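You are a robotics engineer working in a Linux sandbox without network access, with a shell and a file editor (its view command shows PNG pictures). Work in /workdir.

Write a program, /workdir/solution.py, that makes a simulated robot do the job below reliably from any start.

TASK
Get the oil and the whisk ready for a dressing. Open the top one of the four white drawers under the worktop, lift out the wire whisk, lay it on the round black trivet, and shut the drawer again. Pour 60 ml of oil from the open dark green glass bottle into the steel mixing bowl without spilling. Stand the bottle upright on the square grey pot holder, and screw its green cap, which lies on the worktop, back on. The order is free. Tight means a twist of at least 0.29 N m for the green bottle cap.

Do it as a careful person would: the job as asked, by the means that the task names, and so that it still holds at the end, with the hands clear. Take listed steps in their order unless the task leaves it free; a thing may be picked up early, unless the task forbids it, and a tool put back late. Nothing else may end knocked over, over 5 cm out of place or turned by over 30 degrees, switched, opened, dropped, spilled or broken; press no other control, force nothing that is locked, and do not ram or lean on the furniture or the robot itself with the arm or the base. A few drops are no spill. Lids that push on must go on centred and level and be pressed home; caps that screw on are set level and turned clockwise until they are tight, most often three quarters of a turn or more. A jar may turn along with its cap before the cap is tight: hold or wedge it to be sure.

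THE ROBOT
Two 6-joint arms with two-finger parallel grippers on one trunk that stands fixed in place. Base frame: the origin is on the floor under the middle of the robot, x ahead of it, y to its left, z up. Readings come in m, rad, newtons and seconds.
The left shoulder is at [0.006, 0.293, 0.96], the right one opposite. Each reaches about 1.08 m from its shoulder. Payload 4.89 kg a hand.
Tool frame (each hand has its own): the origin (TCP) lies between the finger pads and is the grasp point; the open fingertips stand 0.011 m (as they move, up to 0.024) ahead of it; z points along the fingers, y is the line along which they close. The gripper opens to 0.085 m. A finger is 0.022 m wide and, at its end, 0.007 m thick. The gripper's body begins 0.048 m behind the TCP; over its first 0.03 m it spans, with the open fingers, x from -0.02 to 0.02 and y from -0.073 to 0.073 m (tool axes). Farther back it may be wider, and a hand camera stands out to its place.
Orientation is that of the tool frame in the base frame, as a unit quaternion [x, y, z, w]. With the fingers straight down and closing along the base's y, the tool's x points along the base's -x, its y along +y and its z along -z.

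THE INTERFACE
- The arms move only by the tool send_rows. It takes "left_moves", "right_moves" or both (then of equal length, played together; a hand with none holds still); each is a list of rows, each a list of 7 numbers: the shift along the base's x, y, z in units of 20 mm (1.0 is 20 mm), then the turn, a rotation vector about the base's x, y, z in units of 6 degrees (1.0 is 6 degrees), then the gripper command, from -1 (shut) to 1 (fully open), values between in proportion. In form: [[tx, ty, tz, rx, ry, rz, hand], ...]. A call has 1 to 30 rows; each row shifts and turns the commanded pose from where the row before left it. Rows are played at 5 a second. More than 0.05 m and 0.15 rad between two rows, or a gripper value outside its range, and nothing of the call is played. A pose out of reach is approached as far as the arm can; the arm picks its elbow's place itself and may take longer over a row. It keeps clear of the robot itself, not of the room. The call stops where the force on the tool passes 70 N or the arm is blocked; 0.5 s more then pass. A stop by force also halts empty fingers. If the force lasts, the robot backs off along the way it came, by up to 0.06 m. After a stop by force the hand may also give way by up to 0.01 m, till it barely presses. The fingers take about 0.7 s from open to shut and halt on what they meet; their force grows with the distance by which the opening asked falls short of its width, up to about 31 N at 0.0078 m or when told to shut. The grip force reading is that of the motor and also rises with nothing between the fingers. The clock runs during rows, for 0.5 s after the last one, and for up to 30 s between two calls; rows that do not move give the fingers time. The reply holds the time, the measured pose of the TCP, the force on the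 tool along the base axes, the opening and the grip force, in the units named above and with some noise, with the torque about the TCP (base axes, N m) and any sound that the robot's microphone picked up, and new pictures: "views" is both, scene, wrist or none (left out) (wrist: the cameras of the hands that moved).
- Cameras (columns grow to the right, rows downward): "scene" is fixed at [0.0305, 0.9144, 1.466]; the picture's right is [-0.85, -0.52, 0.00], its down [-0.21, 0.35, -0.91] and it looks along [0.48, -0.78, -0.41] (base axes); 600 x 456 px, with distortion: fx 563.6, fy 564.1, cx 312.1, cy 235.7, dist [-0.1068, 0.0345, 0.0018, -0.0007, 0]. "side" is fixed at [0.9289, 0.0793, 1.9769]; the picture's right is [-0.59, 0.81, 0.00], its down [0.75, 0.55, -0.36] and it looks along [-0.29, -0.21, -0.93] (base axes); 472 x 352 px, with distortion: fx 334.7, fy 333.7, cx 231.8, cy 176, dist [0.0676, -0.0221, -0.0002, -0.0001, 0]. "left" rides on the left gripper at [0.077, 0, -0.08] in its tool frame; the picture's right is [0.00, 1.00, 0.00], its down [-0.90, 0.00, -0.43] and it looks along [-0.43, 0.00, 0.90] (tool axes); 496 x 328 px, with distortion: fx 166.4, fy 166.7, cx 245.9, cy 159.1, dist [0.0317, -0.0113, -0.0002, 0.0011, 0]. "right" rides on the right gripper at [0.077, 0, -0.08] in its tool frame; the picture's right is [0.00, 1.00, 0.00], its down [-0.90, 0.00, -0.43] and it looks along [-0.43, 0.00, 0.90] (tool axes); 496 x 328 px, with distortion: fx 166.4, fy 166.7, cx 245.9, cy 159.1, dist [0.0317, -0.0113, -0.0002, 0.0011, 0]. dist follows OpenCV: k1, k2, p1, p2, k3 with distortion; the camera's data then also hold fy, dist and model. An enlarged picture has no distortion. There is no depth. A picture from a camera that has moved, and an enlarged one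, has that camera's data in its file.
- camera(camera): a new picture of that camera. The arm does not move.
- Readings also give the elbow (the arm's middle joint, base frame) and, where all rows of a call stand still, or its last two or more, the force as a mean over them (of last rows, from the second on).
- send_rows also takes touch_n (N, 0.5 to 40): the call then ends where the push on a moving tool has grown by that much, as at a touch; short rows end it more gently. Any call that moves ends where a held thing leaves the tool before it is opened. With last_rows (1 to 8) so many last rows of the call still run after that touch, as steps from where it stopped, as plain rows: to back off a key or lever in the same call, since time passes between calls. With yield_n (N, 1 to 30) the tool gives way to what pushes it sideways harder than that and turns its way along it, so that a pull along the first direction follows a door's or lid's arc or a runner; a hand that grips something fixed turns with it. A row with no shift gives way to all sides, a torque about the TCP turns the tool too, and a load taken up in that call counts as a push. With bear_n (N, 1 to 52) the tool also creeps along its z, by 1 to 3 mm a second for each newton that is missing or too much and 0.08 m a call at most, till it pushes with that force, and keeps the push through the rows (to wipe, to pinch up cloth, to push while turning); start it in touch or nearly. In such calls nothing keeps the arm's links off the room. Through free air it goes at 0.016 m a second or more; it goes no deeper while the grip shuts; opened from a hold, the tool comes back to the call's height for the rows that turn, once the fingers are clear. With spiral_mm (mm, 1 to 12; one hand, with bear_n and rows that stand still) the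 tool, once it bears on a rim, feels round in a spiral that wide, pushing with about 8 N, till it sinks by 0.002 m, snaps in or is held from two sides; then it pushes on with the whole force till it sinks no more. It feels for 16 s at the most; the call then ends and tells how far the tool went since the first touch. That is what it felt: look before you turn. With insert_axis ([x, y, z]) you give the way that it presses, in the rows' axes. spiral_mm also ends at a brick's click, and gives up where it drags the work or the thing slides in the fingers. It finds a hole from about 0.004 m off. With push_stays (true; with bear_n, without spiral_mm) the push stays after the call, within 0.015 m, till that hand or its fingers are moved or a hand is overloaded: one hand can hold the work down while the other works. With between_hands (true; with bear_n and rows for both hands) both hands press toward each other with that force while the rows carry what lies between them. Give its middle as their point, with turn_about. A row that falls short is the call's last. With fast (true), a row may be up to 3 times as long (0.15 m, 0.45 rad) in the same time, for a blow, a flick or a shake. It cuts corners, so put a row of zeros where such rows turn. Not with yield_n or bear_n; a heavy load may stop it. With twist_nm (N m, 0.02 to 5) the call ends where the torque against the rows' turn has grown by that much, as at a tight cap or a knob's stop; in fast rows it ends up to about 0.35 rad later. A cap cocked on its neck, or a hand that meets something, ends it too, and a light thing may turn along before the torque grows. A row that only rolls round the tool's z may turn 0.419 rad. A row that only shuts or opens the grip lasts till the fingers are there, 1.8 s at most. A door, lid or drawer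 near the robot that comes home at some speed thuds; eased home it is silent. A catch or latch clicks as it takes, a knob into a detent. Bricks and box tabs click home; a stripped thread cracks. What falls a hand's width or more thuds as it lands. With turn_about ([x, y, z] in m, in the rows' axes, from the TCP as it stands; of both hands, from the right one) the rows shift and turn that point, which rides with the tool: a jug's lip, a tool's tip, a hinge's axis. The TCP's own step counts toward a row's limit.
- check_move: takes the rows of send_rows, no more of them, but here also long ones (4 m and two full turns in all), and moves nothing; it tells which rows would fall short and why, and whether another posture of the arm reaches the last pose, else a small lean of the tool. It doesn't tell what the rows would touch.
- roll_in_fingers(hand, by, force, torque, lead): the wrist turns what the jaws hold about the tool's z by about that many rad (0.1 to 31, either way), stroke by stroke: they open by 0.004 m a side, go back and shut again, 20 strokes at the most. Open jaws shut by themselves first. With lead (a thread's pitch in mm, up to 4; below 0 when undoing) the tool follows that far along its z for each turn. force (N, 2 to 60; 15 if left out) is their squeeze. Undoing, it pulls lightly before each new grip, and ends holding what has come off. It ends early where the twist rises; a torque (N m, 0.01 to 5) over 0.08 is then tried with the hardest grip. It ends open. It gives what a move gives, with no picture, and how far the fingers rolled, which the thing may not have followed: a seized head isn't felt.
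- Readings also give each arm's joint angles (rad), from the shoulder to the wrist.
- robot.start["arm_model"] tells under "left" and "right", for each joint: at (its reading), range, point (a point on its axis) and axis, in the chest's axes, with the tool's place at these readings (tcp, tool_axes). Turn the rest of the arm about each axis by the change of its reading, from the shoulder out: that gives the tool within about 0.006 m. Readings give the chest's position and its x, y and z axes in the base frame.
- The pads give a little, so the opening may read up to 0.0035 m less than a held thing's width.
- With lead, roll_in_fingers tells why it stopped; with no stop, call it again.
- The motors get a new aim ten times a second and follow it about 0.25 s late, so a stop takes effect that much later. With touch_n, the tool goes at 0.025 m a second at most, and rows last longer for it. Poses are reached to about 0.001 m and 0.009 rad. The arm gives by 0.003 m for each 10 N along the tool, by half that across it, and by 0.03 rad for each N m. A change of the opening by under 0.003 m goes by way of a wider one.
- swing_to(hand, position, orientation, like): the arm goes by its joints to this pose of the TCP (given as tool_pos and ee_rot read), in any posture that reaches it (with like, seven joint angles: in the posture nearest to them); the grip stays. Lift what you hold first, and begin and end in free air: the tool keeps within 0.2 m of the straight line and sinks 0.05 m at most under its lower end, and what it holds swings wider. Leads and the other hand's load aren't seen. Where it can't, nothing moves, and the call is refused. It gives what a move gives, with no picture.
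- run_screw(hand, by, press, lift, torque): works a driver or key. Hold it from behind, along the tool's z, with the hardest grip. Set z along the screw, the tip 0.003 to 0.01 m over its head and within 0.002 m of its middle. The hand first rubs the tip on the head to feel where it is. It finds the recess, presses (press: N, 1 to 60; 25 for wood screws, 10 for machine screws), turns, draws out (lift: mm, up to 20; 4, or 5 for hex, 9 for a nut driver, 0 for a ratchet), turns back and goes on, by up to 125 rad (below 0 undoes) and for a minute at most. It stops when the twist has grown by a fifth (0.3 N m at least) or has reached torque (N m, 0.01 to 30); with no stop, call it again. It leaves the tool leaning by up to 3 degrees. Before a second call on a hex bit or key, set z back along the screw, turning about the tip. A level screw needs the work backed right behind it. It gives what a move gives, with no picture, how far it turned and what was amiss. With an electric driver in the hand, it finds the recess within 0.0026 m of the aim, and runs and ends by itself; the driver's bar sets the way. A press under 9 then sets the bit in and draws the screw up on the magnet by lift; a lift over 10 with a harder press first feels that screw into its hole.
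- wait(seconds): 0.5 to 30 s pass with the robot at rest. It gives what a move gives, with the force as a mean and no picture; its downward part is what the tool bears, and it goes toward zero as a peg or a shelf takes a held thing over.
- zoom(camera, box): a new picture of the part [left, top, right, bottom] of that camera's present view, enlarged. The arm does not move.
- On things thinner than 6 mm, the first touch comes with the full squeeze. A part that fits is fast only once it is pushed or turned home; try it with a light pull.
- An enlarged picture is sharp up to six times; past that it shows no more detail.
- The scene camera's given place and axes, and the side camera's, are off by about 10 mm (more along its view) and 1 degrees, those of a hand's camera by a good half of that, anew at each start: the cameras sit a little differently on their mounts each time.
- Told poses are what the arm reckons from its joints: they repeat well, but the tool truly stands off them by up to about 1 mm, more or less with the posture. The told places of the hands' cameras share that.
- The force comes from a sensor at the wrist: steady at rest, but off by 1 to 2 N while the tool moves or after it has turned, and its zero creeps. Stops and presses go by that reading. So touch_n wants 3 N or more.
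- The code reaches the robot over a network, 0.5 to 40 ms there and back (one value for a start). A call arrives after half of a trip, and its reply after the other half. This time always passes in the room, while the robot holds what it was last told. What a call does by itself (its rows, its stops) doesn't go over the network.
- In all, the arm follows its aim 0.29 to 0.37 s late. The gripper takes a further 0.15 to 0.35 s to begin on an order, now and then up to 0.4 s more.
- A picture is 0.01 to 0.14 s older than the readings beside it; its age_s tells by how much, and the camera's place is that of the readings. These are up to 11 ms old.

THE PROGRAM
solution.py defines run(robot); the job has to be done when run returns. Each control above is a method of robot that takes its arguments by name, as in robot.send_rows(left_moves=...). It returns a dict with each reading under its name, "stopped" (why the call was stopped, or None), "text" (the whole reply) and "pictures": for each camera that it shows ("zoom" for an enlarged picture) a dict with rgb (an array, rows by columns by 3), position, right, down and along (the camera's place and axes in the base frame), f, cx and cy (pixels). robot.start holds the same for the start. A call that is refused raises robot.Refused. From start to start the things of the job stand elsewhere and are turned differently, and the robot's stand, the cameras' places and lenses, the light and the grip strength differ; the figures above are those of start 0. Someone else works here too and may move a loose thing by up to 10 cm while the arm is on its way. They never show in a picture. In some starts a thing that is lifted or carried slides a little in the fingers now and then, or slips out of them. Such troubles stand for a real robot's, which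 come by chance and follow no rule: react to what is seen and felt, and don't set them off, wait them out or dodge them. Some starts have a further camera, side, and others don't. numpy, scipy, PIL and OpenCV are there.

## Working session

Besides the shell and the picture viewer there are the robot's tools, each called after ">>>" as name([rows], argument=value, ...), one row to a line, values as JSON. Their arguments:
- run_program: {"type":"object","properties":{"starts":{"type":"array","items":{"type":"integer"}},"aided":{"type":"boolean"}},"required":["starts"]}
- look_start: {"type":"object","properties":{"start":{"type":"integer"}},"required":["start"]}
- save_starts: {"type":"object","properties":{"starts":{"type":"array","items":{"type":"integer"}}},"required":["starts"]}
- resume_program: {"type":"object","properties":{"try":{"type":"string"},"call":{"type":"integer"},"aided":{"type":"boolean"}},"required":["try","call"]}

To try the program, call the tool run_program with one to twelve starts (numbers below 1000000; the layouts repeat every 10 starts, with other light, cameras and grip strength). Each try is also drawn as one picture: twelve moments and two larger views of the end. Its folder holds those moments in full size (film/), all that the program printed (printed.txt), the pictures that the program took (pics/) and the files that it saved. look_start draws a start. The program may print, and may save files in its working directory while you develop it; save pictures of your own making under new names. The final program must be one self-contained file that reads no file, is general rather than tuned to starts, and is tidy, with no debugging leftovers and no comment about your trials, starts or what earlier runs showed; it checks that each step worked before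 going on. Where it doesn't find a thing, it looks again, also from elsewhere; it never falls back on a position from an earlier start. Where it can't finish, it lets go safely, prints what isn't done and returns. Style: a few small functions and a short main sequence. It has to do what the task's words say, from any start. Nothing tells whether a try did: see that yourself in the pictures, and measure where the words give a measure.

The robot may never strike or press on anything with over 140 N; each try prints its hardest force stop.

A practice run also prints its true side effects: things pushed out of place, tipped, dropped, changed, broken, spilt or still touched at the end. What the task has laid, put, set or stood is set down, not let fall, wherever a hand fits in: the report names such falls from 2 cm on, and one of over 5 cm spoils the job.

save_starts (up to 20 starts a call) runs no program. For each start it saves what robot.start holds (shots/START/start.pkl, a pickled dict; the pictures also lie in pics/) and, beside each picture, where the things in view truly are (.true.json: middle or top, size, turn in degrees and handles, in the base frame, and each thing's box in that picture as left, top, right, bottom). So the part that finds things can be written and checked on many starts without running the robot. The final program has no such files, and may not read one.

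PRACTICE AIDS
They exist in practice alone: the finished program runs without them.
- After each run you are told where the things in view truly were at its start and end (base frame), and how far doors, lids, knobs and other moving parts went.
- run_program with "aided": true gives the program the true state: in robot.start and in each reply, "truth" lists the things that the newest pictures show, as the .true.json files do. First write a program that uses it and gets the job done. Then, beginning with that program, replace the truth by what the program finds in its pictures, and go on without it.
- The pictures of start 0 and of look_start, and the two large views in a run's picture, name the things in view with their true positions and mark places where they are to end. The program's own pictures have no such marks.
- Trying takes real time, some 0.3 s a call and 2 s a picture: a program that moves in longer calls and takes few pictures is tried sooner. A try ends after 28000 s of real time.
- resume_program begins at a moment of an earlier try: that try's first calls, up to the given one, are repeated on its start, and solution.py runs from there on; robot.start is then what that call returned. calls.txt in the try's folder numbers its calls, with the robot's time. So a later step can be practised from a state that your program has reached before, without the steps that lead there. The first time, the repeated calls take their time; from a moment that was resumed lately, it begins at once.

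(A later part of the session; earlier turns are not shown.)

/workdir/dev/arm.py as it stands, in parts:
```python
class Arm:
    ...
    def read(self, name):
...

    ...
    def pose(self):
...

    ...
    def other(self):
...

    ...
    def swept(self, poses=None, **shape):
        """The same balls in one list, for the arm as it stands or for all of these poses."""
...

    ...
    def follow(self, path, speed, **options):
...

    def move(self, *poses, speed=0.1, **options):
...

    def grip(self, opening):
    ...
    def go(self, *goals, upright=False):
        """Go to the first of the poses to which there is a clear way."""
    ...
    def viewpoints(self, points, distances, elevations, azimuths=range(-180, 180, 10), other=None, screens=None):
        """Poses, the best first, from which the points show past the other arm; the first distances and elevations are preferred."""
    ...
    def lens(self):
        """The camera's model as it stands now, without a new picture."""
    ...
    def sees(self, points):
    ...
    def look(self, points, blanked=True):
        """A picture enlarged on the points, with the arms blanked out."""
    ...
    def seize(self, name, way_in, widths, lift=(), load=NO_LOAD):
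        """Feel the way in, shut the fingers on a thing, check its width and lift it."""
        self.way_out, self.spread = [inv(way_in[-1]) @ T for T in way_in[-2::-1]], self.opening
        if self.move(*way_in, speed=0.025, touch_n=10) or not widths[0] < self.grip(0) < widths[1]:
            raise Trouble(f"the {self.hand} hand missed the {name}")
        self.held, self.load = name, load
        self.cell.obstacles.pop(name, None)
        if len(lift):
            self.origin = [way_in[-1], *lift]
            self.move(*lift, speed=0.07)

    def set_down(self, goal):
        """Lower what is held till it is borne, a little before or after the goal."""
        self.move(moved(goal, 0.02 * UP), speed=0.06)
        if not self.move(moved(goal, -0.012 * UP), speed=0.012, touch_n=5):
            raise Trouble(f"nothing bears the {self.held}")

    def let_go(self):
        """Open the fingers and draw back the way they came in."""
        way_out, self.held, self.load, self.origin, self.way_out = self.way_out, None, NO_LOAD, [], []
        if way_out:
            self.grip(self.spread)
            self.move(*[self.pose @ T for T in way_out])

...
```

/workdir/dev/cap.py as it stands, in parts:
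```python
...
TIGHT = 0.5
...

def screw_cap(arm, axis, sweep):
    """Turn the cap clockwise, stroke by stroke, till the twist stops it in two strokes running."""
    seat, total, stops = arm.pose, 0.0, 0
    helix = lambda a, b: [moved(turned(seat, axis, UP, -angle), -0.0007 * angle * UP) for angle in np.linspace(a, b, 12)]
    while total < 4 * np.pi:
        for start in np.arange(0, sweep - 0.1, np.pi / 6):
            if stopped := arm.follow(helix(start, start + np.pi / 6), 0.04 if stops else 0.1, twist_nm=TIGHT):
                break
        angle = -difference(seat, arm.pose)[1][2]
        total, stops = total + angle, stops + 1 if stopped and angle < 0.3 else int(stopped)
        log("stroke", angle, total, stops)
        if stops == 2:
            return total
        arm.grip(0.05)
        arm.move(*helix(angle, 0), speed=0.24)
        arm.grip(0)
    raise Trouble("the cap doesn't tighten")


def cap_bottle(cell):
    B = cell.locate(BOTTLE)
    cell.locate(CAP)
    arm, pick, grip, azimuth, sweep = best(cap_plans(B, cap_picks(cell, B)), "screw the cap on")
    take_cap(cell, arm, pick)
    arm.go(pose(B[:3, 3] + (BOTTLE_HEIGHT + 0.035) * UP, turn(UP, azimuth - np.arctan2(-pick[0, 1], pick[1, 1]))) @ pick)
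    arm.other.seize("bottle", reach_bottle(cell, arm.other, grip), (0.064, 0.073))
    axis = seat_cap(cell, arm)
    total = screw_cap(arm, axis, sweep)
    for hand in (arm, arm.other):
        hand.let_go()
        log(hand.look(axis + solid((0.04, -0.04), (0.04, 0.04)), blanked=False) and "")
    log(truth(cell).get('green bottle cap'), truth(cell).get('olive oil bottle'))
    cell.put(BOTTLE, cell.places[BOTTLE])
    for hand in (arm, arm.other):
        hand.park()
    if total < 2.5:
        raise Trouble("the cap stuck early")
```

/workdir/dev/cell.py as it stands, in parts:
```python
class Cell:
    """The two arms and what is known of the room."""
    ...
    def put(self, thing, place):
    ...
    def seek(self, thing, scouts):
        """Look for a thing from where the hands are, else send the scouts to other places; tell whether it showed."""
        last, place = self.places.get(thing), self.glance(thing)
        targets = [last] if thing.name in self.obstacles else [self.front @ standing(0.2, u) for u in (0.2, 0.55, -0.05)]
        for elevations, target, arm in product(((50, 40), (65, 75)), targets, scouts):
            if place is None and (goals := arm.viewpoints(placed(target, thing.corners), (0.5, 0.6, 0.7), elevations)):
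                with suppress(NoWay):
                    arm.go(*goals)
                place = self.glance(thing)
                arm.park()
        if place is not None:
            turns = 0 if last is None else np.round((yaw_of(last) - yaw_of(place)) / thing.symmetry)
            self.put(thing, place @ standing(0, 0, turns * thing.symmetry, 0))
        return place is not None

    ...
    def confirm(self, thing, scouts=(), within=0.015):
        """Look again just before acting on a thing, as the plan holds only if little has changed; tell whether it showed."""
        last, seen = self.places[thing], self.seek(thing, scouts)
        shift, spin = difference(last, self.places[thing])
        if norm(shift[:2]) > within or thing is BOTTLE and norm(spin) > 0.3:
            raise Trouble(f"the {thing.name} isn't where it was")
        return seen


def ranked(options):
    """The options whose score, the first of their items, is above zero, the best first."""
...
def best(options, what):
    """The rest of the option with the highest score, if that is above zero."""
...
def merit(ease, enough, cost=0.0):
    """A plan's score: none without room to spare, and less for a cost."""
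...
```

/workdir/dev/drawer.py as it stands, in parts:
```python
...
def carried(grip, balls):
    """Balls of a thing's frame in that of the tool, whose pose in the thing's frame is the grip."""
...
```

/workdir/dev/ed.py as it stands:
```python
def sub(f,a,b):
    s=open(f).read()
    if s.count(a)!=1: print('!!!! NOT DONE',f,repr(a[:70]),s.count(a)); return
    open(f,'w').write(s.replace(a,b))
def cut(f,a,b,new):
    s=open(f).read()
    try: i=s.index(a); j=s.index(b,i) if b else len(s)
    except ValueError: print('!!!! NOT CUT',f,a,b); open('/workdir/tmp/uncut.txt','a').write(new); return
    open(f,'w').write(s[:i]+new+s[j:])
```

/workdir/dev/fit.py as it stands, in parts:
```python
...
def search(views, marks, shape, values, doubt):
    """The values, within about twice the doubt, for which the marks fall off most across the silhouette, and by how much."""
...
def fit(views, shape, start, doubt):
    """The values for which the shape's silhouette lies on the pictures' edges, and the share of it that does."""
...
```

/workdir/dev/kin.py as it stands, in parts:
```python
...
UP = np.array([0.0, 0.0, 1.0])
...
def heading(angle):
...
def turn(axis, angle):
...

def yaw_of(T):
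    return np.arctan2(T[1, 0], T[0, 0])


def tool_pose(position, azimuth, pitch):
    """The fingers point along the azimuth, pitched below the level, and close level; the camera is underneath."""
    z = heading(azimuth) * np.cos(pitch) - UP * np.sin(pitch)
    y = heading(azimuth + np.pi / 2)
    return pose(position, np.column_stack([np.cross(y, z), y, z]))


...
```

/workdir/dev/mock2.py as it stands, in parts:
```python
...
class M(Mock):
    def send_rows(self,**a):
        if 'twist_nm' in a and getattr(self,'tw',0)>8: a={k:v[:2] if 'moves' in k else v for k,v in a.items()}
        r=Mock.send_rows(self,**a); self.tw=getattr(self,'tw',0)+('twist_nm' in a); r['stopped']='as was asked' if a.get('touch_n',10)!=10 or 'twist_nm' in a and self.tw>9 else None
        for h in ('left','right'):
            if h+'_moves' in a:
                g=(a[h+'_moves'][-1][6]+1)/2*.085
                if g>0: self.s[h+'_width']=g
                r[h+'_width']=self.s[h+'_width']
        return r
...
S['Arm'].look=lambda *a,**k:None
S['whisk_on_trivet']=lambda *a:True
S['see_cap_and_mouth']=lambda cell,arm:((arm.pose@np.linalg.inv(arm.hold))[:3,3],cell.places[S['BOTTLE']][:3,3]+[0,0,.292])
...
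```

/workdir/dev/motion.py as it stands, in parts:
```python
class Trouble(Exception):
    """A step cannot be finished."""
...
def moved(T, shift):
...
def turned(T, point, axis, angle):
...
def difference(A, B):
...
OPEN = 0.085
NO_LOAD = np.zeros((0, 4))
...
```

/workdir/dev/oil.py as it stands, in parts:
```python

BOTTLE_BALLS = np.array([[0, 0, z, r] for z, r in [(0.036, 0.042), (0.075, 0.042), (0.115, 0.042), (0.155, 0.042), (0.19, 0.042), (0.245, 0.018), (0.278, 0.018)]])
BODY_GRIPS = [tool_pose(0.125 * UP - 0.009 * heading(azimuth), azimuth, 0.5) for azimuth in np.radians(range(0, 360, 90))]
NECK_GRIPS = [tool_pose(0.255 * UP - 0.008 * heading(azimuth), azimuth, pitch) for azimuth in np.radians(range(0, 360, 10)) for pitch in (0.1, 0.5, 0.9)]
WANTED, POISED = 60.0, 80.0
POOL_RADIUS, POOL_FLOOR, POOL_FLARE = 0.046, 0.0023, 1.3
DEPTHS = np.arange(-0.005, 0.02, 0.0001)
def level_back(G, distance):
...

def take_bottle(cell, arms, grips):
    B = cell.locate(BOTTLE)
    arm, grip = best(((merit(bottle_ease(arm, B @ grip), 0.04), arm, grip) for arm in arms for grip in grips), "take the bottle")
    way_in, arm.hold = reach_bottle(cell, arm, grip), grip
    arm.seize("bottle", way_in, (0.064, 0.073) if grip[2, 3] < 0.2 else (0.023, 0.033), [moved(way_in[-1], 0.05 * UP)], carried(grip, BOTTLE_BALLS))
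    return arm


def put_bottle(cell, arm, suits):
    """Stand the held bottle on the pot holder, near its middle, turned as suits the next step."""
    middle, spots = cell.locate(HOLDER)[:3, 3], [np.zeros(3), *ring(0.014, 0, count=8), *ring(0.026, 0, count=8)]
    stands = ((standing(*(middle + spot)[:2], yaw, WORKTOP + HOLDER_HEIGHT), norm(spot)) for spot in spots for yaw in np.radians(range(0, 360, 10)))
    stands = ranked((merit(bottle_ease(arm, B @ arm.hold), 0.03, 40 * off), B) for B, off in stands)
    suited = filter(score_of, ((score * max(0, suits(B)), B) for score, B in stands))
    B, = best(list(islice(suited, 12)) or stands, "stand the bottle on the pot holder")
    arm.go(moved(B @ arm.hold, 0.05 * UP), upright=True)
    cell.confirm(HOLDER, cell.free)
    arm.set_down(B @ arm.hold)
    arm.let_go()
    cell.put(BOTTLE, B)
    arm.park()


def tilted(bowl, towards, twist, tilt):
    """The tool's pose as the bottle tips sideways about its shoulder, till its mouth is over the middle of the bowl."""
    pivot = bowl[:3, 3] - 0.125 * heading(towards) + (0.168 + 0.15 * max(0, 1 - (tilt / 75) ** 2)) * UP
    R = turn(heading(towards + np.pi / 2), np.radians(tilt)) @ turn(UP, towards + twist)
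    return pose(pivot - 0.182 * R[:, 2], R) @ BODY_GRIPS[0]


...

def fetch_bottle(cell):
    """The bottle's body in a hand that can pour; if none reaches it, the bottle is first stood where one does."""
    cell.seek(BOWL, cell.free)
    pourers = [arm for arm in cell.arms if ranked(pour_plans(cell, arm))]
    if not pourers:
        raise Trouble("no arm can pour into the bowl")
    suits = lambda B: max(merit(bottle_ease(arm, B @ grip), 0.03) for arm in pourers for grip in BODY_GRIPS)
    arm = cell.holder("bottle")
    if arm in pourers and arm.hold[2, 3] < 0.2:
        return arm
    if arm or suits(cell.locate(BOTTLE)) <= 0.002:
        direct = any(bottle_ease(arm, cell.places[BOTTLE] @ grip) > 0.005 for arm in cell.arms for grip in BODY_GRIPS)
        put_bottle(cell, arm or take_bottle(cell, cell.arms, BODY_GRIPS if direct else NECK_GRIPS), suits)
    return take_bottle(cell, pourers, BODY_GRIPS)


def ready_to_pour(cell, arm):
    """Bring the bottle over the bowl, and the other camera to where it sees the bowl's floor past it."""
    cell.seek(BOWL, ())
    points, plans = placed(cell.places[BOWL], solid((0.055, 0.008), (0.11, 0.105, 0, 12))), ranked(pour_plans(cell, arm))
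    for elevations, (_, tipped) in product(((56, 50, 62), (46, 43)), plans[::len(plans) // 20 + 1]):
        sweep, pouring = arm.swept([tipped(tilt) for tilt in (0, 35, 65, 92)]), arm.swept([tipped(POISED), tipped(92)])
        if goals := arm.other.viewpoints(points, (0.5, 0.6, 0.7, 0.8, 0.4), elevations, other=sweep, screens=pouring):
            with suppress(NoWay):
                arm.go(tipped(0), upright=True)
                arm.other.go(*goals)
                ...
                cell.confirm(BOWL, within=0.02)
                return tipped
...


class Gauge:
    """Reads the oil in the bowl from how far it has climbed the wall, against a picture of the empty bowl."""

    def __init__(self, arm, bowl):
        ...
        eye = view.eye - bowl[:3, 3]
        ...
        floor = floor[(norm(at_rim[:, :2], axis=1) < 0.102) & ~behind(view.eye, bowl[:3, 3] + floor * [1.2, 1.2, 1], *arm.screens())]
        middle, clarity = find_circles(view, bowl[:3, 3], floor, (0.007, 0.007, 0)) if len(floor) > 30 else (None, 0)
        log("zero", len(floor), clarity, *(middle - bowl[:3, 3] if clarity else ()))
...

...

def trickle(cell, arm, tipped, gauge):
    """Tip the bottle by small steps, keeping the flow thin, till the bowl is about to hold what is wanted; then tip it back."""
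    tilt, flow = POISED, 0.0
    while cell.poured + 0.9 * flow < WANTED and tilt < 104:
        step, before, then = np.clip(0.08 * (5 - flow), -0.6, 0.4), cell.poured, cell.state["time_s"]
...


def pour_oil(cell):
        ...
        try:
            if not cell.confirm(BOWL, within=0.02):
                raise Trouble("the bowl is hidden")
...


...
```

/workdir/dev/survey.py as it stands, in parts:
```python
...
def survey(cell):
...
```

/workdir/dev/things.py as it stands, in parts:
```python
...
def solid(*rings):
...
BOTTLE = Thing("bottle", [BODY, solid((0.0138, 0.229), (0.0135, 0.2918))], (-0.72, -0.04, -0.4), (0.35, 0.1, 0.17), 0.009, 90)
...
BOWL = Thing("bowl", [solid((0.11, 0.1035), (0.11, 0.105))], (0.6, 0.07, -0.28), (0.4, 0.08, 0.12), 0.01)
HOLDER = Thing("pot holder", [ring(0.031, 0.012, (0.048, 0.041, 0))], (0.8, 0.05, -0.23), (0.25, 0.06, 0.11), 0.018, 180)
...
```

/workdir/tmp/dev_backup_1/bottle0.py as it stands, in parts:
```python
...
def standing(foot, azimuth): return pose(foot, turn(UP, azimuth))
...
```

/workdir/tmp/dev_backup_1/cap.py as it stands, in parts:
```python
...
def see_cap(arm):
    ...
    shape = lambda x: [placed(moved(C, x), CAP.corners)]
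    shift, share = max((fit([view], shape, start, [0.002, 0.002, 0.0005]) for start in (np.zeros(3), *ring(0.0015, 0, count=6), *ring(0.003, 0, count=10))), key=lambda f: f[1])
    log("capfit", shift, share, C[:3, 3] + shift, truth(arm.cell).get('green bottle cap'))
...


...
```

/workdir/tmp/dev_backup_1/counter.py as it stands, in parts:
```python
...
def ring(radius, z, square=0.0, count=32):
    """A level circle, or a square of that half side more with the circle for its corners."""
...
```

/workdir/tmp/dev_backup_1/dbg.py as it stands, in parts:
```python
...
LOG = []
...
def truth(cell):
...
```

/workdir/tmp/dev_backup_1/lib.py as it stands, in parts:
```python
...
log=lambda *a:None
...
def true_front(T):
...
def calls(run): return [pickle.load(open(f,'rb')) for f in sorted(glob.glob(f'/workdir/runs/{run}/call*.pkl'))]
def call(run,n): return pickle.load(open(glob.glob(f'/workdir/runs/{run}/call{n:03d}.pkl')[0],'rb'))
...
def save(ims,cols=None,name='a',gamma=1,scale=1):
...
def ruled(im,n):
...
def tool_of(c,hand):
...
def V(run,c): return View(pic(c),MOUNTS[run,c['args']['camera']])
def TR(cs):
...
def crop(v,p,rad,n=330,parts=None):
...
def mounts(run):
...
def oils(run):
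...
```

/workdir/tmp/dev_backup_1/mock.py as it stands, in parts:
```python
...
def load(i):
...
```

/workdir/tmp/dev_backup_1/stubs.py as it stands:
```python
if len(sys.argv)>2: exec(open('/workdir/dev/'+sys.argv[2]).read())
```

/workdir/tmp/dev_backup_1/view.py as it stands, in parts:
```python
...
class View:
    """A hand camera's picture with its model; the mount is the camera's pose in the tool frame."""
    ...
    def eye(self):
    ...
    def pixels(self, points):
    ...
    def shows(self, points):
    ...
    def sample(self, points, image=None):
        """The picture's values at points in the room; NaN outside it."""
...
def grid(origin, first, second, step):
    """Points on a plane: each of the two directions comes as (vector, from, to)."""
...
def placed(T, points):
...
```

```bash
cd /workdir/dev && cat > t3.py <<'E'
from lib import *
for r in (40,43,44,45,47,52):
    run=f'012_start{r}'; last=None; print(run)
    for f in sorted(glob.glob(f'/workdir/runs/{run}/call*.pkl'))[30:200]:
        c=pickle.load(open(f,'rb')); s=c['state']
        for h in ('left','right'):
            t=TR([c]).get('olive oil bottle')
            if t and .066<s[h+'_width']<.074:
                T=tool_of(c,h); d=placed(inv(T),np.array(t['centre']))
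                if last is None or norm(d-last)>.003: print('  ',f[-7:-4],s['time_s'],h,d.round(3),t['tilt'],t['foot_top_z']); last=d
cs=calls('012_start47'); last=None
for c in cs:
    t=TR([c]).get('green bottle cap')
    if t and (last is None or norm(np.array(t['centre'])-last)>.004): last=np.array(t['centre']); print(c['state']['time_s'],t)
E
python3 t3.py; ./lg 012_start47 | sed -n '/= cap_bottle/,$p' | grep -A7 "^plan screw" | tail -32| cut -c1-160; ./lg 012_start40 | sed -n '/^stroke 2.096/,$p' | head -16 | cut -c1-150
```

```text
012_start40
   093 125.6 right [-0.022 -0.001 -0.001] 1 [0.917, 1.21]
   097 134.9 right [-0.018 -0.001  0.003] 0 [1.0, 1.292]
   100 140.7 right [-0.016 -0.     0.004] 79 [0.955, 1.103]
   268 282.7 left [-0.023  0.    -0.   ] 1 [0.879, 1.173]
012_start43
   106 154.8 left [-0.024  0.    -0.002] 0 [0.921, 1.213]
   202 233.2 left [-0.017  0.     0.001] 0 [0.924, 1.216]
   229 279.5 right [-0.023  0.    -0.002] 1 [0.879, 1.173]
012_start44
   097 142.5 left [0.013 0.    0.018] 0 [0.879, 1.171]
012_start45
   096 138.1 left [ 0.021 -0.     0.022] 1 [0.87, 1.163]
   108 159.3 left [ 0.021 -0.     0.026] 80 [0.956, 1.093]
   198 222.4 left [ 0.024 -0.     0.027] 6 [0.879, 1.179]
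   225 271.6 right [-0.023 -0.     0.001] 2 [0.879, 1.174]
   251 327.6 right [-0.025  0.     0.004] 1 [0.879, 1.173]
012_start47
   090 130.9 left [-0.023 -0.001 -0.001] 0 [0.92, 1.212]
   095 145.8 left [-0.021 -0.     0.003] 79 [0.959, 1.101]
   185 205.7 left [-0.015 -0.     0.007] 3 [0.917, 1.213]
012_start52
   108 176.2 left [-0.023  0.001 -0.002] 0 [0.92, 1.212]
   111 186.4 left [-0.023  0.001  0.001] 1 [1.005, 1.298]
122.1 {'name': 'green bottle cap', 'centre': [0.665, 0.325, 0.881], 'size': [0.033, 0.033, 0.022], 'yaw': -45.0, 'tilt': 0, 'foot_top_z': [0.87, 0.892]}
247.9 {'name': 'green bottle cap', 'centre': [0.989, 0.213, 0.887], 'size': [0.033, 0.033, 0.022], 'yaw': 134.0, 'tilt': 90, 'foot_top_z': [0.869, 0.904]}
308.0 {'name': 'green bottle cap', 'centre': [0.991, 0.219, 0.887], 'size': [0.033, 0.033, 0.022], 'yaw': 145.0, 'tilt': 90, 'foot_top_z': [0.868, 0.905]}
329.0 {'name': 'green bottle cap', 'centre': [0.992, 0.224, 0.886], 'size': [0.033, 0.033, 0.022], 'yaw': 155.0, 'tilt': 90, 'foot_top_z': [0.867, 0.905]}
--
plan screw the cap on 0.0126 [left np.float64(0.3490658503988659) np.float64(1.5707963267948966)]
#260 285.7 send l 18 [0.9851 0.2195 0.9578] [-0.8 0.8 2.3] [0.0 0.05 0.01] 0.0848 
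cap 2 0.31 0.55 [ 0.9926  0.2182 -0.005 ] 0.22
cap 2 0.3 0.53 [0.9928 0.2185 0.1502] 0.22
#267 290.0 send l 14 [0.9865 0.2234 0.8968] [0.2 0.1 0.1] [-0.01 0.05 -0.01] 0.0549 
#268 291.5 send l 1 [0.9865 0.2235 0.8968] [0.1 0.3 0.0] [-0.04 0.02 -0.01] 0.022 
TROUBLE the left hand missed the cap
#269 293.0 send l 1 [0.9865 0.2235 0.8968] [0.1 0.3 -0.4] [-0.04 0.01 0.0] 0.0549 
--
plan screw the cap on 0.0179 [left np.float64(0.3490658503988659) np.float64(1.5707963267948966)]
#282 308.0 send l 18 [0.987 0.225 0.9574] [0.4 0.7 -0.3] [-0.1 0.02 -0.05] 0.0848 
cap 2 0.3 0.44 [ 0.9954  0.223  -0.0714] 0.2
cap 2 0.31 0.54 [0.9957 0.2231 0.0905] 0.2
#289 312.0 send l 13 [0.9876 0.2262 0.898] [0.0 -0.1 -0.4] [0.03 -0.04 0.01] 0.0549 
#290 313.5 send l 1 [0.9876 0.2262 0.8978] [0.7 0.4 -0.4] [-0.03 0.05 -0.05] 0.022 
TROUBLE the left hand missed the cap
#291 315.0 send l 1 [0.9876 0.2262 0.8978] [0.8 0.3 -0.1] [-0.01 0.08 -0.06] 0.0549 
--
plan screw the cap on 0.0043 [left np.float64(0.3490658503988659) np.float64(1.5707963267948966)]
#304 329.0 send l 18 [0.9896 0.2304 0.9572] [0.3 -0.1 0.1] [0.0 0.04 0.01] 0.0848 
cap 2 0.29 0.41 [0.9944 0.2254 0.0339] 0.17
cap 2 0.29 0.47 [0.9946 0.2259 0.0801] 0.17
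#311 333.0 send l 13 [0.9896 0.2303 0.8974] [-0.2 -0.1 0.2] [0.02 -0.03 0.01] 0.0549 
#312 335.2 send l 1 [0.9895 0.2303 0.8973] [0.0 -0.2 -0.3] [0.03 -0.04 0.01] 0.022 
TROUBLE the left hand missed the cap
#313 336.4 send l 1 [0.9895 0.2303 0.8973] [-0.2 -0.2 0.1] [0.04 -0.02 0.02] 0.0549 
--
plan screw the cap on 0 []
TROUBLE no arm can screw the cap on
#326 347.1 send l 2 [0.4198 0.3002 1.3596] [0.1 0.4 2.1] [-0.01 0.16 -0.03] 0.0848 
#327 348.1 send r 2 [0.4195 -0.2996 1.3603] [-2.9 1.1 1.8] [-0.26 -0.1 -0.29] 0.0852 
stroke 2.096176812288216 4.187320337207236 0
#285 322.5 send r 1 [0.804 -0.1319 1.1854] [0.3 0.8 -0.8] [-0.19 0.01 -0.09] 0.05 
#286 326.3 send r 16 [0.8083 -0.1449 1.184] [-0.7 -1.9 1.6] [0.23 -0.09 0.03] 0.05 
#287 328.2 send r 1 [0.8084 -0.145 1.184] [-0.2 -2.4 1.6] [0.29 -0.06 0.1] 0.0328 
#288 332.0 send r 10 [0.8053 -0.1437 1.1837] [0.1 0.1 -0.4] [-0.26 -0.17 0.48] 0.0328 
#289 335.1 send r 10 [0.803 -0.1394 1.1839] [0.3 0.4 -0.4] [-0.16 -0.01 0.72] 0.0328 
#290 337.7 send r 10 [0.8035 -0.136 1.1838] [0.9 0.7 -0.4] [-0.31 -0.01 0.68] 0.0332 
#291 340.3 send r 10 [0.8051 -0.1327 1.1839] [0.2 1.4 -1.0] [-0.37 -0.09 0.41] 0.0332 
stroke 2.079000169351679 6.266320506558915 0
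#292 341.7 send r 1 [0.8052 -0.1326 1.184] [-0.2 0.5 -0.6] [-0.1 -0.03 -0.05] 0.0504 
#293 345.6 send r 16 [0.8073 -0.1448 1.1848] [-0.8 -2.3 1.2] [0.33 -0.12 0.01] 0.0504 
#294 346.8 send r 1 [0.8076 -0.1449 1.185] [0.0 -2.2 1.9] [0.27 -0.16 -0.02] 0.0328 
#295 348.0 send r 10 [0.8071 -0.1448 1.1851] [-0.2 1.0 0.4] [-0.09 -0.05 -0.47] 0.0328 stopped in row 4 (right hand): the torque grew by the amount as
stroke 0.052170946300667806 6.318491452859583 1
#296 349.2 send r 1 [0.8073 -0.1447 1.1848] [0.0 -0.1 -0.1] [0.01 -0.01 0.01] 0.05 
#297 350.2 send r 2 [0.8085 -0.1437 1.185] [-0.3 0.0 0.0] [-0.02 -0.05 -0.03] 0.05 
```

```bash
cd /workdir/dev && cat > t3.py <<'E'
from lib import *
run='012_start47'; mounts(run); ims=[]
for n in [198,199]+list(range(224,228))+[261,262,283,305,306]:
    try: c=call(run,n)
    except: continue
    v=V(run,c); t=TR([c]).get('green bottle cap')
    if t and v.focal[0]>200: ims.append(crop(v,t['centre'],.035,180)); print(n,end=' ')
save(ims,5,gamma=.7)
E
python3 t3.py; ./lg 012_start43 | grep -B6 -m1 TROUBLE | cut -c1-190;  ./lg 011_start36 | grep -B4 "TROUBLE the whisk sl" | cut -c1-190
```

```text
198 199 224 225 226 227 262 306 plan take the whisk 0.0155 [right np.float64(0.044)]
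#54 52.9 send r 15 [0.7117 -0.1285 0.892] [-5.2 -1.7 -3.6] [0.23 -0.75 0.05] 0.0851 
#55 54.9 send r 6 [0.691 -0.1193 0.8052] [-5.3 -2.0 -3.4] [0.28 -0.78 0.04] 0.044 
#56 57.9 send r 12 [0.6789 -0.1143 0.756] [-0.1 0.0 0.4] [0.0 -0.05 -0.02] 0.044 
#57 59.1 send r 1 [0.6788 -0.1145 0.7564] [-0.5 0.1 0.3] [-0.06 -0.09 -0.01] 0.02 
#58 61.4 send r 15 [0.6795 -0.1143 0.8536] [-0.1 -0.2 0.1] [0.0 -0.03 -0.02] 0.0 stopped in row 10 (right hand): the held thing left the tool; the commanded pose is now the measured one stop
TROUBLE the whisk slipped out of the right hand
#58 59.5 send r 6 [0.5843 -0.105 0.8049] [-5.5 -1.3 -0.5] [0.17 -0.7 0.25] 0.0445 
#59 62.6 send r 12 [0.5771 -0.1156 0.7565] [-0.1 -0.1 -0.3] [0.01 -0.01 0.0] 0.0445 
#60 64.7 send r 1 [0.5771 -0.1156 0.7566] [0.2 0.1 -0.2] [-0.02 0.0 0.01] 0.02 
#61 67.1 send r 15 [0.5809 -0.1128 0.8554] [0.8 0.0 -0.7] [-0.02 0.09 -0.02] 0.0 stopped in row 10 (right hand): the held thing left the tool; the commanded pose is now the measured one stop
TROUBLE the whisk slipped out of the right hand
--
#78 101.3 send r 1 [0.5849 -0.1081 0.7563] [0.2 0.6 0.0] [-0.1 0.06 0.01] 0.02 
#79 105.0 send r 15 [0.5839 -0.1089 0.9478] [-0.5 0.6 -1.2] [-0.09 -0.06 0.0] 0.02 
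plan lay the whisk on the trivet 0.0051 []
#80 109.1 send r 30 [0.7302 -0.075 0.962] [1.1 1.2 0.1] [-0.14 0.18 -0.06] 0.0 stopped in row 18 (right hand): the held thing left the tool; the commanded pose is now the measured one heard:
TROUBLE the whisk slipped out of the right hand
```

View /workdir/tmp/a.png

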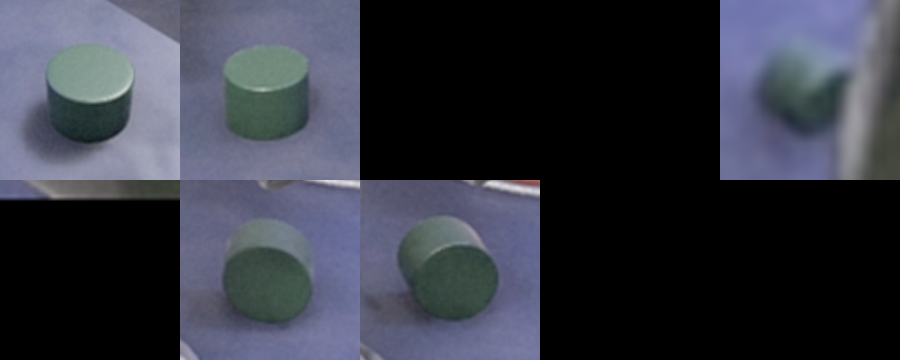

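```bash
cd /workdir/dev && cat >> lib.py <<'E'
def gauge_show(runs,idx=(0,-1),n=230):
    ims=[]
    for run in runs:
        mounts(run); L=open(f'/workdir/runs/{run}/log.txt').read().split('\n'); k=[i for i,l in enumerate(L) if l.startswith('zero')][-1]
        b=[l for l in L[:k] if l.startswith('bowl')][-1]; x=[float(v) for v in re.findall(r'-?\d+\.\d*',b)]; B=np.array([*x[2:4],.87])
        O=oils(run); O=O[[i for i,o in enumerate(O) if o[1][-1]==0 and o[1][1]>0][-1]:]; mid=B+O[0][1][2:5]
        for i in idx:
            c=call(run,O[i][0]); v=V(run,c); im=crop(v,B,.085,n); k=n/2/(.085*v.focal[0]/((B-v.eye)@v.frame[:3,2]))
            d=O[i][1][1]/1000 if i else 0
            for p in np.round(n/2-k*(v.pixels(mid+ring(POOL_RADIUS+POOL_FLARE*d,POOL_FLOOR+d,count=40))-v.pixels(B))).astype(int): im[p[1],p[0]]=(255,0,0)
            ims.append(im)
        t=TR([c]).get('steel mixing bowl'); print(run,b,t and t['centre'],mid)
    return ims
E
python3 -c "
from lib import *
save(gauge_show(['012_start40'],(0,-5,-4,-1))+gauge_show(['012_start48','012_start41','012_start46','012_start52']),4)"
```

```text
012_start40 bowl 1 0.49 0.49 [ 1.0549 -0.3063 -0.0273] 0.35 [1.065, -0.307, 0.922] [ 1.0625 -0.313   0.87  ]
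012_start48 bowl 1 0.42 0.61 [ 0.961  -0.2406 -0.0455] 0.25 [0.969, -0.24, 0.922] [ 0.9686 -0.2418  0.87  ]
012_start41 bowl 1 0.28 0.98 [0.9009 0.3866 0.018 ] 0.35 [0.901, 0.386, 0.922] [0.9009 0.3855 0.87  ]
012_start46 bowl 1 0.72 1.0 [ 0.9732  0.4406 -0.0223] 0.78 [0.974, 0.442, 0.922] [0.9743 0.4405 0.87  ]
012_start52 bowl 1 0.81 0.99 [ 1.02   -0.0517  0.1083] 0.71 [1.02, -0.05, 0.922] [ 1.0195 -0.0531  0.87  ]
```

View /workdir/tmp/a.png

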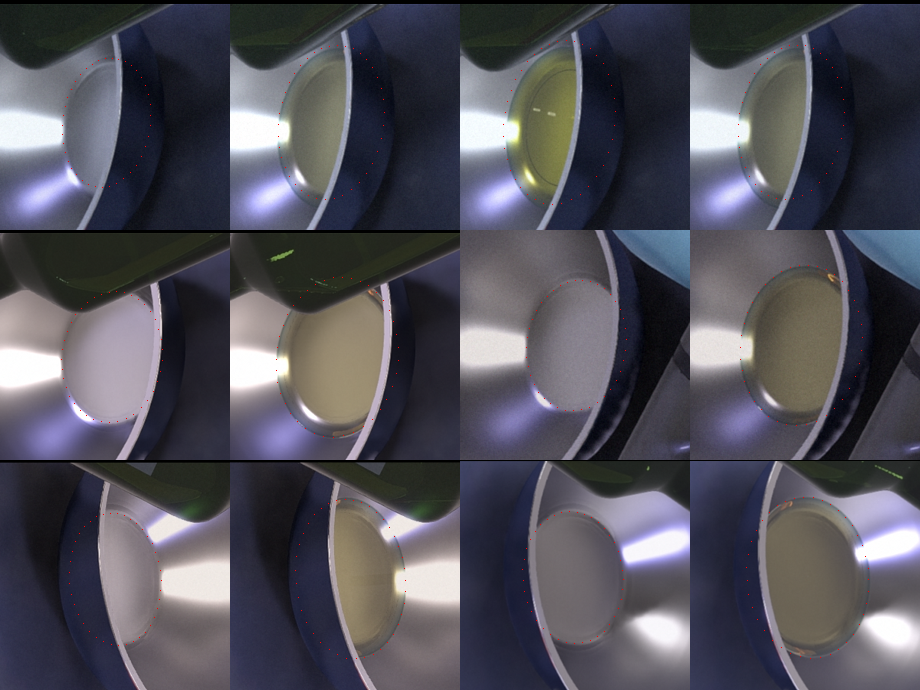

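```bash
cd /workdir/dev && cat > t3.py <<'E'
from lib import *
ims=[]
for run in ['012_start44','012_start49','012_start43']:
    mounts(run); cs=[pickle.load(open(f,'rb')) for f in sorted(glob.glob(f'/workdir/runs/{run}/call???.pkl'))[:200]]; T=TR(cs[:12]); F=true_front(T)
    P=placed(F,grid([0,0,.89],([-1,0,0],-.85,-.35),([0,-1,0],-.7,-.15),.0015))
    vs=[V(run,c) for c in cs]; p=placed(F,np.array([[.55,.3,.89],[.75,.55,.89],[.75,.3,.89],[.55,.55,.89]]))
    v=max((v for v in vs if v.shows(p).all() and v.eye[2]>1.25),key=lambda v:v.focal[0]/norm(v.eye-p[0])**2)
    ims.append(ruled(v.sample(P),67)); print(run,F[:2,3],list(TR(cs)))
save(ims,3,gamma=.7)
E
python3 t3.py
```

```text
012_start44 [0.721 0.088] ['top worktop drawer', 'trivet', 'olive oil bottle', 'steel mixing bowl', 'pot holder', 'whisk', 'green bottle cap', 'oven temperature dial', 'tomato slice', 'clear plastic bowl', 'oven timer dial', 'oven glove', 'glass serving plate', 'kitchen scale tare button', 'kitchen scale', 'dial']
012_start49 [0.65 0.23] ['top worktop drawer', 'trivet', 'olive oil bottle', 'steel mixing bowl', 'pot holder', 'whisk', 'oven temperature dial', 'oven timer dial', 'tomato slice', 'aubergine piece', 'onion piece', 'courgette piece', 'clear plastic bowl', 'oven glove', 'green bottle cap', 'kitchen scale tare button']
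012_start43 [ 0.756 -0.017] ['top worktop drawer', 'trivet', 'olive oil bottle', 'steel mixing bowl', 'pot holder', 'whisk', 'oven temperature dial', 'tomato slice', 'oven timer dial', 'clear plastic bowl', 'green bottle cap', 'oven glove', 'kitchen scale tare button', 'kitchen scale', 'measuring jug', 'dial', 'kitchen timer']
```

View /workdir/tmp/a.png

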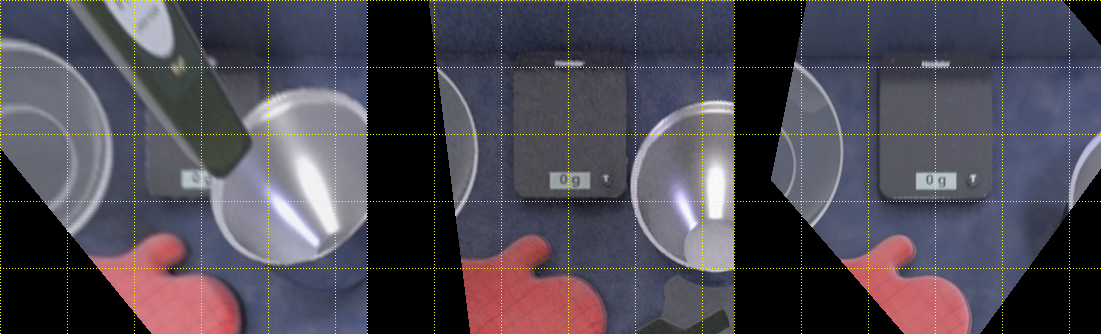

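```bash
cd /workdir/dev && python3 - <<'E'
from ed import *
sub('kin.py','''def tool_pose(''','''def azimuth_of(T):
    return np.arctan2(-T[0, 1], T[1, 1])


def tool_pose(''')
cut('kin.py','def yaw_of','def azimuth_of','')
sub('kin.py','def azimuth_of','def yaw_of')
sub('arm.py','        self.cell.obstacles.pop(name, None)\n','        self.vacated = self.cell.obstacles.pop(name, [])\n')
sub('arm.py','''        way_out, self.held, self.load, self.origin, self.way_out = self.way_out, None''','''        if self.held:
            self.cell.obstacles.setdefault(self.held, self.vacated)
        way_out, self.held, self.load, self.origin, self.way_out = self.way_out, None''')
sub('arm.py','''        self.move(moved(goal, 0.02 * UP), speed=0.06)
        if not self.move(moved(goal, -0.012 * UP), speed=0.012, touch_n=5):''','''        if not self.move(moved(goal, -0.012 * UP), speed=0.014, touch_n=5):''')
sub('arm.py','"""Lower what is held till it is borne, a little before or after the goal."""','"""Lower what is held till it is borne, at the latest a little after the goal."""')
sub('cell.py','''            turns = 0 if last is None else np.round((yaw_of(last) - yaw_of(place)) / thing.symmetry)
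            self.put(thing, place @ standing(0, 0, turns * thing.symmetry, 0))
''','''            unmoved = thing.name in self.obstacles and norm((place - last)[:2, 3]) < 0.015
            self.put(thing, pose(place[:3, 3], last[:3, :3]) if unmoved else place)
''')
sub('cell.py','''        shift, spin = difference(last, self.places[thing])
        if norm(shift[:2]) > within or thing is BOTTLE and norm(spin) > 0.3:
''','''        if norm((self.places[thing] - last)[:2, 3]) > within:
''')
sub('oil.py','[(0.036, 0.042), (0.075','[(0.01, 0.048), (0.04, 0.042), (0.075')
sub('oil.py','''def take_bottle(''','''def check_hold(cell, arm):
    """See with the other camera how the bottle has slid and swung in the fingers, and allow for it."""
    slid = lambda x: pose([x[0], 0, x[1]], turn([0, 1, 0], x[2]))
    shape = lambda x, tool=arm.pose: [placed(tool @ slid(x) @ inv(arm.hold), part) for part in BOTTLE.parts]
    corners = np.vstack(shape(np.zeros(3)))
    if arm.other.sees(corners):
        region = corners + solid((0.03, -0.08), (0.03, 0.02))[:, None]
        views = [arm.other.look(region)]
        marks = [BOTTLE.marks(views[0], cell.front, region)]
        starts = (search(views, marks, shape, [*drop * arm.hold[2, :3:2], 0], [0.004, 0.004, 0.06])[0] for drop in np.linspace(0, -0.06, 5))
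        x, share = max((fit(views, shape, start, [0.004, 0.004, 0.03]) for start in starts), key=itemgetter(1))
        log("hold", x, round(share, 2), (arm.hold @ inv(slid(x)))[2, 3], truth(cell)['olive oil bottle'])
        if share > 0.45:
            arm.hold, arm.origin = arm.hold @ inv(slid(x)), list(arm.origin @ inv(slid(x)))
            arm.load = carried(arm.hold, BOTTLE_BALLS)


def take_bottle(''')
sub('oil.py','(0.064, 0.073) if grip[2, 3] < 0.2 else (0.023, 0.033), [moved(way_in[-1], 0.05 * UP)], carried(grip, BOTTLE_BALLS))\n','(0.064, 0.076) if grip[2, 3] < 0.2 else (0.023, 0.033), [moved(way_in[-1], 0.05 * UP)], carried(grip, BOTTLE_BALLS))\n    check_hold(cell, arm)\n    arm.move(arm.origin[-1])\n')
sub('cap.py','(0.064, 0.073)','(0.064, 0.076)')
sub('oil.py','''    arm.go(moved(B @ arm.hold, 0.05 * UP), upright=True)
    cell.confirm(HOLDER, cell.free)
''','''    arm.go(moved(B @ arm.hold, 0.05 * UP), upright=True)
    cell.confirm(HOLDER, cell.free)
    check_hold(cell, arm)
    arm.move(moved(B @ arm.hold, 0.04 * UP))
''')
cut('oil.py','def tilted(','def fetch_bottle','''def tilted(bowl, hold, towards, twist, tilt):
    """The tool's pose as the bottle tips sideways about its shoulder, till its mouth is over the middle of the bowl."""
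    away = max(0, 1 - (tilt / 75) ** 2)
    pivot = bowl[:3, 3] - (0.125 + 0.05 * away) * heading(towards) + (0.168 + 0.15 * away) * UP
    R = turn(heading(towards + np.pi / 2), np.radians(tilt)) @ turn(UP, towards + twist - yaw_of(hold))
    return pose(pivot - 0.182 * R[:, 2], R) @ hold


def pour_plans(cell, arm, hold=BODY_GRIPS[0]):
    for towards, twist, side in product(np.radians(range(0, 360, 10)), np.radians(range(30, 106, 15)), (-1, 1)):
        tipped = partial(tilted, cell.places[BOWL], hold, towards, side * twist)
        ease = arm.ease([tipped(tilt) for tilt in range(0, 106, 15)], ignore=["bottle"], load=carried(hold, BOTTLE_BALLS), opening=0.07)
        yield merit(ease, 0.012, 1 - np.sin(twist)), tipped


''')
sub('oil.py','if arm in pourers and arm.hold[2, 3] < 0.2:','if arm in pourers and arm.hold[2, 3] < HIGH_HOLD:')
sub('oil.py','WANTED, POISED = 60.0, 80.0\n','HIGH_HOLD = 0.15\nWANTED, POISED = 60.0, 80.0\n')
cut('oil.py','def ready_to_pour(','class Gauge','''def watched_pours(cell, arm):
    """Ways to pour, each with poses from which the other camera sees the bowl's floor; steep views come first."""
    points, plans = placed(cell.places[BOWL], solid((0.055, 0.008), (0.11, 0.105, 0, 12))), ranked(pour_plans(cell, arm, arm.hold))
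    views = ((0.5, 0.6, 0.7, 0.4), (54, 49, 60)), ((0.6, 0.7, 0.8, 0.9), (46, 43)), ((0.8, 0.9, 1.0), (41, 39, 37))
    for view, (_, tipped) in product(views, plans[::len(plans) // 20 + 1]):
        sweep, pouring = arm.swept([tipped(tilt) for tilt in (0, 35, 65, 92)]), arm.swept([tipped(POISED), tipped(92)])
        if goals := arm.other.viewpoints(points, *view, other=sweep, screens=pouring):
            yield tipped, goals


def ready_to_pour(cell, arm):
    """Bring the bottle up to the bowl, and the other camera to where it can watch."""
    cell.seek(BOWL, ())
    for tipped, goals in watched_pours(cell, arm):
        if arm.hold[2, 3] > HIGH_HOLD:
            raise Trouble("the bottle has slid far in the fingers")
        with suppress(NoWay):
            arm.go(tipped(0), upright=True)
            check_hold(cell, arm)
            arm.other.go(*goals)
            d = arm.other.lens().eye - cell.places[BOWL][:3, 3]; log("plan watch", round(norm(d), 2), round(np.degrees(np.arcsin(d[2] / norm(d)))))
            cell.confirm(BOWL, within=0.025)
            if arm.hold[2, 3] < HIGH_HOLD:
                return tipped
    raise Trouble("the bowl can't be both reached and watched")


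''')
sub('oil.py','if not cell.confirm(BOWL, within=0.02):','if not cell.confirm(BOWL, within=0.025):')
sub('oil.py','floor, (0.007, 0.007, 0))','floor, (0.014, 0.014, 0))')
sub('oil.py','while cell.poured + 0.9 * flow < WANTED and','while cell.poured + 2.5 + 0.3 * flow < WANTED and')
sub('oil.py','''            trickle(cell, arm, tipped, gauge)
            if 0 < cell.poured < WANTED - 7:
                trickle(cell, arm, tipped, gauge)
''','''            for _ in range(3):
                trickle(cell, arm, tipped, gauge)
                if not 0 < cell.poured < WANTED - 7:
                    break
''')
sub('cap.py','azimuth - np.arctan2(-pick[0, 1], pick[1, 1])','azimuth - yaw_of(pick)')
cut('cap.py','def screw_cap(','def cap_bottle','''def screw_cap(arm, axis, sweep):
    """Turn the cap clockwise, stroke by stroke, till the twist stops it in two strokes running; give the whole turn."""
    seat, angle, total, stopped = arm.pose, 0.0, 0.0, False
    helix = lambda a, b: [moved(turned(seat, axis, UP, -angle), -0.0007 * angle * UP) for angle in np.linspace(a, b, 12)]
    while total < 4 * np.pi:
        arm.grip(0.05)
        arm.move(*helix(angle, 0), speed=0.24)
        arm.grip(0)
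        again, parts = stopped, np.arange(0, sweep + 0.01, np.pi / 6)
        stopped = any(arm.follow(helix(a, b), 0.04 if again else 0.1, twist_nm=TIGHT) for a, b in zip(parts, parts[1:]))
        angle = -difference(seat, arm.pose)[1][2]
        total += max(angle, 0.05)
        log("stroke", angle, total, stopped)
        if stopped and again and angle < 0.3:
            return total
    raise Trouble("the cap doesn't tighten")


''')
sub('cap.py','np.arange(0, sweep + 0.01, np.pi / 6)','np.linspace(0, sweep, int(sweep / 0.5) + 2)')
sub('cap.py','if total < 2.5:','if total < 4:')
for f in 'things mount'.split():
    s=open(f+'.py').read().replace('key=lambda f: f[1]','key=itemgetter(1)'); open(f+'.py','w').write(s)
sub('mock2.py',"S['whisk_on_trivet']=","S['check_hold']=lambda *a:None\nS['whisk_on_trivet']=")
sub('pl',"out.append(f'zero {float(w[1])*1000:.1f}')","out.append(f'n{w[1]} c{float(w[2]):.2f}')")
open('e7.py','w').write('''

def weigh(cell, arm):
    F = cell.front
    opts = [(merit(arm.ease([B @ arm.hold, moved(B @ arm.hold, .07 * UP)], ignore=["bottle"], load=NO_LOAD, opening=OPEN), .03, abs(a - .68) * 10), B) for a in (.64, .66, .68) for u in (.39, .42) for yaw in np.radians(range(0, 360, 10)) for B in [F @ standing(a, u, yaw, .89)]]
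    B, = best(opts, "weigh")
    arm.go(moved(B @ arm.hold, .07 * UP), upright=True)
    arm.move(moved(B @ arm.hold, .03 * UP))
    arm.set_down(B @ arm.hold)
    arm.grip(OPEN); cell.call("wait", seconds=2.5)
    pts = placed(F, np.array([[.53, .33, .89], [.63, .46, .89], [.53, .46, .89], [.63, .33, .89]]))
    log("WEIGH", len(LOG) + 1, cell.poured)
    arm.other.look(pts, blanked=False)
    v = View(cell.robot.start["pictures"]["scene"]); p = v.pixels(pts).mean(0)
    cell.call("zoom", camera="scene", box=[int(x) for x in (*(p - [50, 38]), *(p + [50, 38]))])
    G = arm.pose
    if arm.ease([level_back(G, .05)], ignore=["bottle"], load=NO_LOAD) > 0:
        arm.move(level_back(G, .05)); arm.look(pts, blanked=False); arm.move(G, speed=.05)
    arm.grip(0); arm.move(moved(arm.pose, .07 * UP), speed=.07)


def run(robot):
    global WANTED
    cell = Cell(robot)
    survey(cell)
    arm = fetch_bottle(cell)
    weigh(cell, arm)
    tipped = ready_to_pour(cell, arm)
    way = [tipped(tilt) for tilt in np.linspace(0, POISED, 11)]
    gauge = None
    for WANTED in (50, 65, 100):
        arm.go(way[0], upright=True); arm.move(*way)
        if gauge is None:
            cell.confirm(BOWL); gauge = Gauge(arm.other, cell.places[BOWL])
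        trickle(cell, arm, tipped, gauge)
        arm.move(*way[::-1])
        weigh(cell, arm)
''')
E
./mk && ./mocks 0 9 && for i in 39 89 139 189 239 289 34 84 134 184 87 137; do ./mocks $i $i; ./plans $i | grep -o "watch[^|]*"; done | paste - -; ./mk e7; for i in 1 4 5 8 9; do python3 mock2.py $i 2>&1 | tail -1; done
```

```text
cap_bottle: the cap stuck early|Not done: cap screwed tight|0 sim 448 cpu 11|
cap_bottle: the cap stuck early|Not done: cap screwed tight|1 sim 458 cpu 11|
cap_bottle: the cap stuck early|Not done: cap screwed tight|3 sim 463 cpu 14|
cap_bottle: the cap stuck early|Not done: cap screwed tight|2 sim 490 cpu 19|
cap_bottle: the cap stuck early|Not done: cap screwed tight|4 sim 464 cpu 14|
cap_bottle: the cap stuck early|Not done: cap screwed tight|5 sim 455 cpu 14|
cap_bottle: the cap stuck early|Not done: cap screwed tight|6 sim 468 cpu 13|
cap_bottle: the cap stuck early|Not done: cap screwed tight|7 sim 436 cpu 10|
cap_bottle: the cap stuck early|Not done: cap screwed tight|8 sim 425 cpu 11|
cap_bottle: the cap stuck early|Not done: cap screwed tight|9 sim 455 cpu 11|
moved bowl 0.42 0.21|cap_bottle: the cap stuck early|Not done: cap screwed tight|39 sim 452 cpu 10|	watch 0.72 45
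moved bowl 0.4 0.17|cap_bottle: the cap stuck early|Not done: cap screwed tight|89 sim 452 cpu 10|	watch 0.62 45
moved bowl 0.45 0.25|cap_bottle: the cap stuck early|Not done: cap screwed tight|139 sim 454 cpu 11|	watch 0.72 45
moved bowl 0.44 0.21|cap_bottle: the cap stuck early|Not done: cap screwed tight|189 sim 454 cpu 11|	watch 0.72 45
moved bowl 0.54 0.14|cap_bottle: the cap stuck early|Not done: cap screwed tight|239 sim 455 cpu 11|	watch 0.82 43
moved bowl 0.51 0.13|cap_bottle: the cap stuck early|Not done: cap screwed tight|289 sim 456 cpu 13|	watch 0.82 43
moved bowl 0.48 0.14|cap_bottle: the cap stuck early|Not done: cap screwed tight|34 sim 457 cpu 13|	watch 0.62 45
moved bowl 0.38 0.11|cap_bottle: the cap stuck early|Not done: cap screwed tight|84 sim 455 cpu 11|	watch 0.53 51
moved bowl 0.48 0.18|cap_bottle: the cap stuck early|Not done: cap screwed tight|134 sim 457 cpu 12|	watch 0.62 45
moved bowl 0.47 0.15|cap_bottle: the cap stuck early|Not done: cap screwed tight|184 sim 454 cpu 12|	watch 0.62 45
moved bowl 0.42 0.23|cap_bottle: the cap stuck early|Not done: cap screwed tight|87 sim 450 cpu 13|	watch 0.62 45
moved bowl 0.38 0.14|cap_bottle: the cap stuck early|Not done: cap screwed tight|137 sim 445 cpu 13|	watch 0.63 48
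1 sim 214 cpu 4
4 sim 190 cpu 2
5 sim 191 cpu 2
Trouble: no arm can weigh
9 sim 191 cpu 3
```

```bash
cd /workdir/dev && sed -i 's/self.tw>9/self.tw>13/; s/,0)>8:/,0)>12:/' mock2.py && ./mk e7 && tail -3 ../solution.py
```

```text
        trickle(cell, arm, tipped, gauge)
        arm.move(*way[::-1])
        weigh(cell, arm)
```

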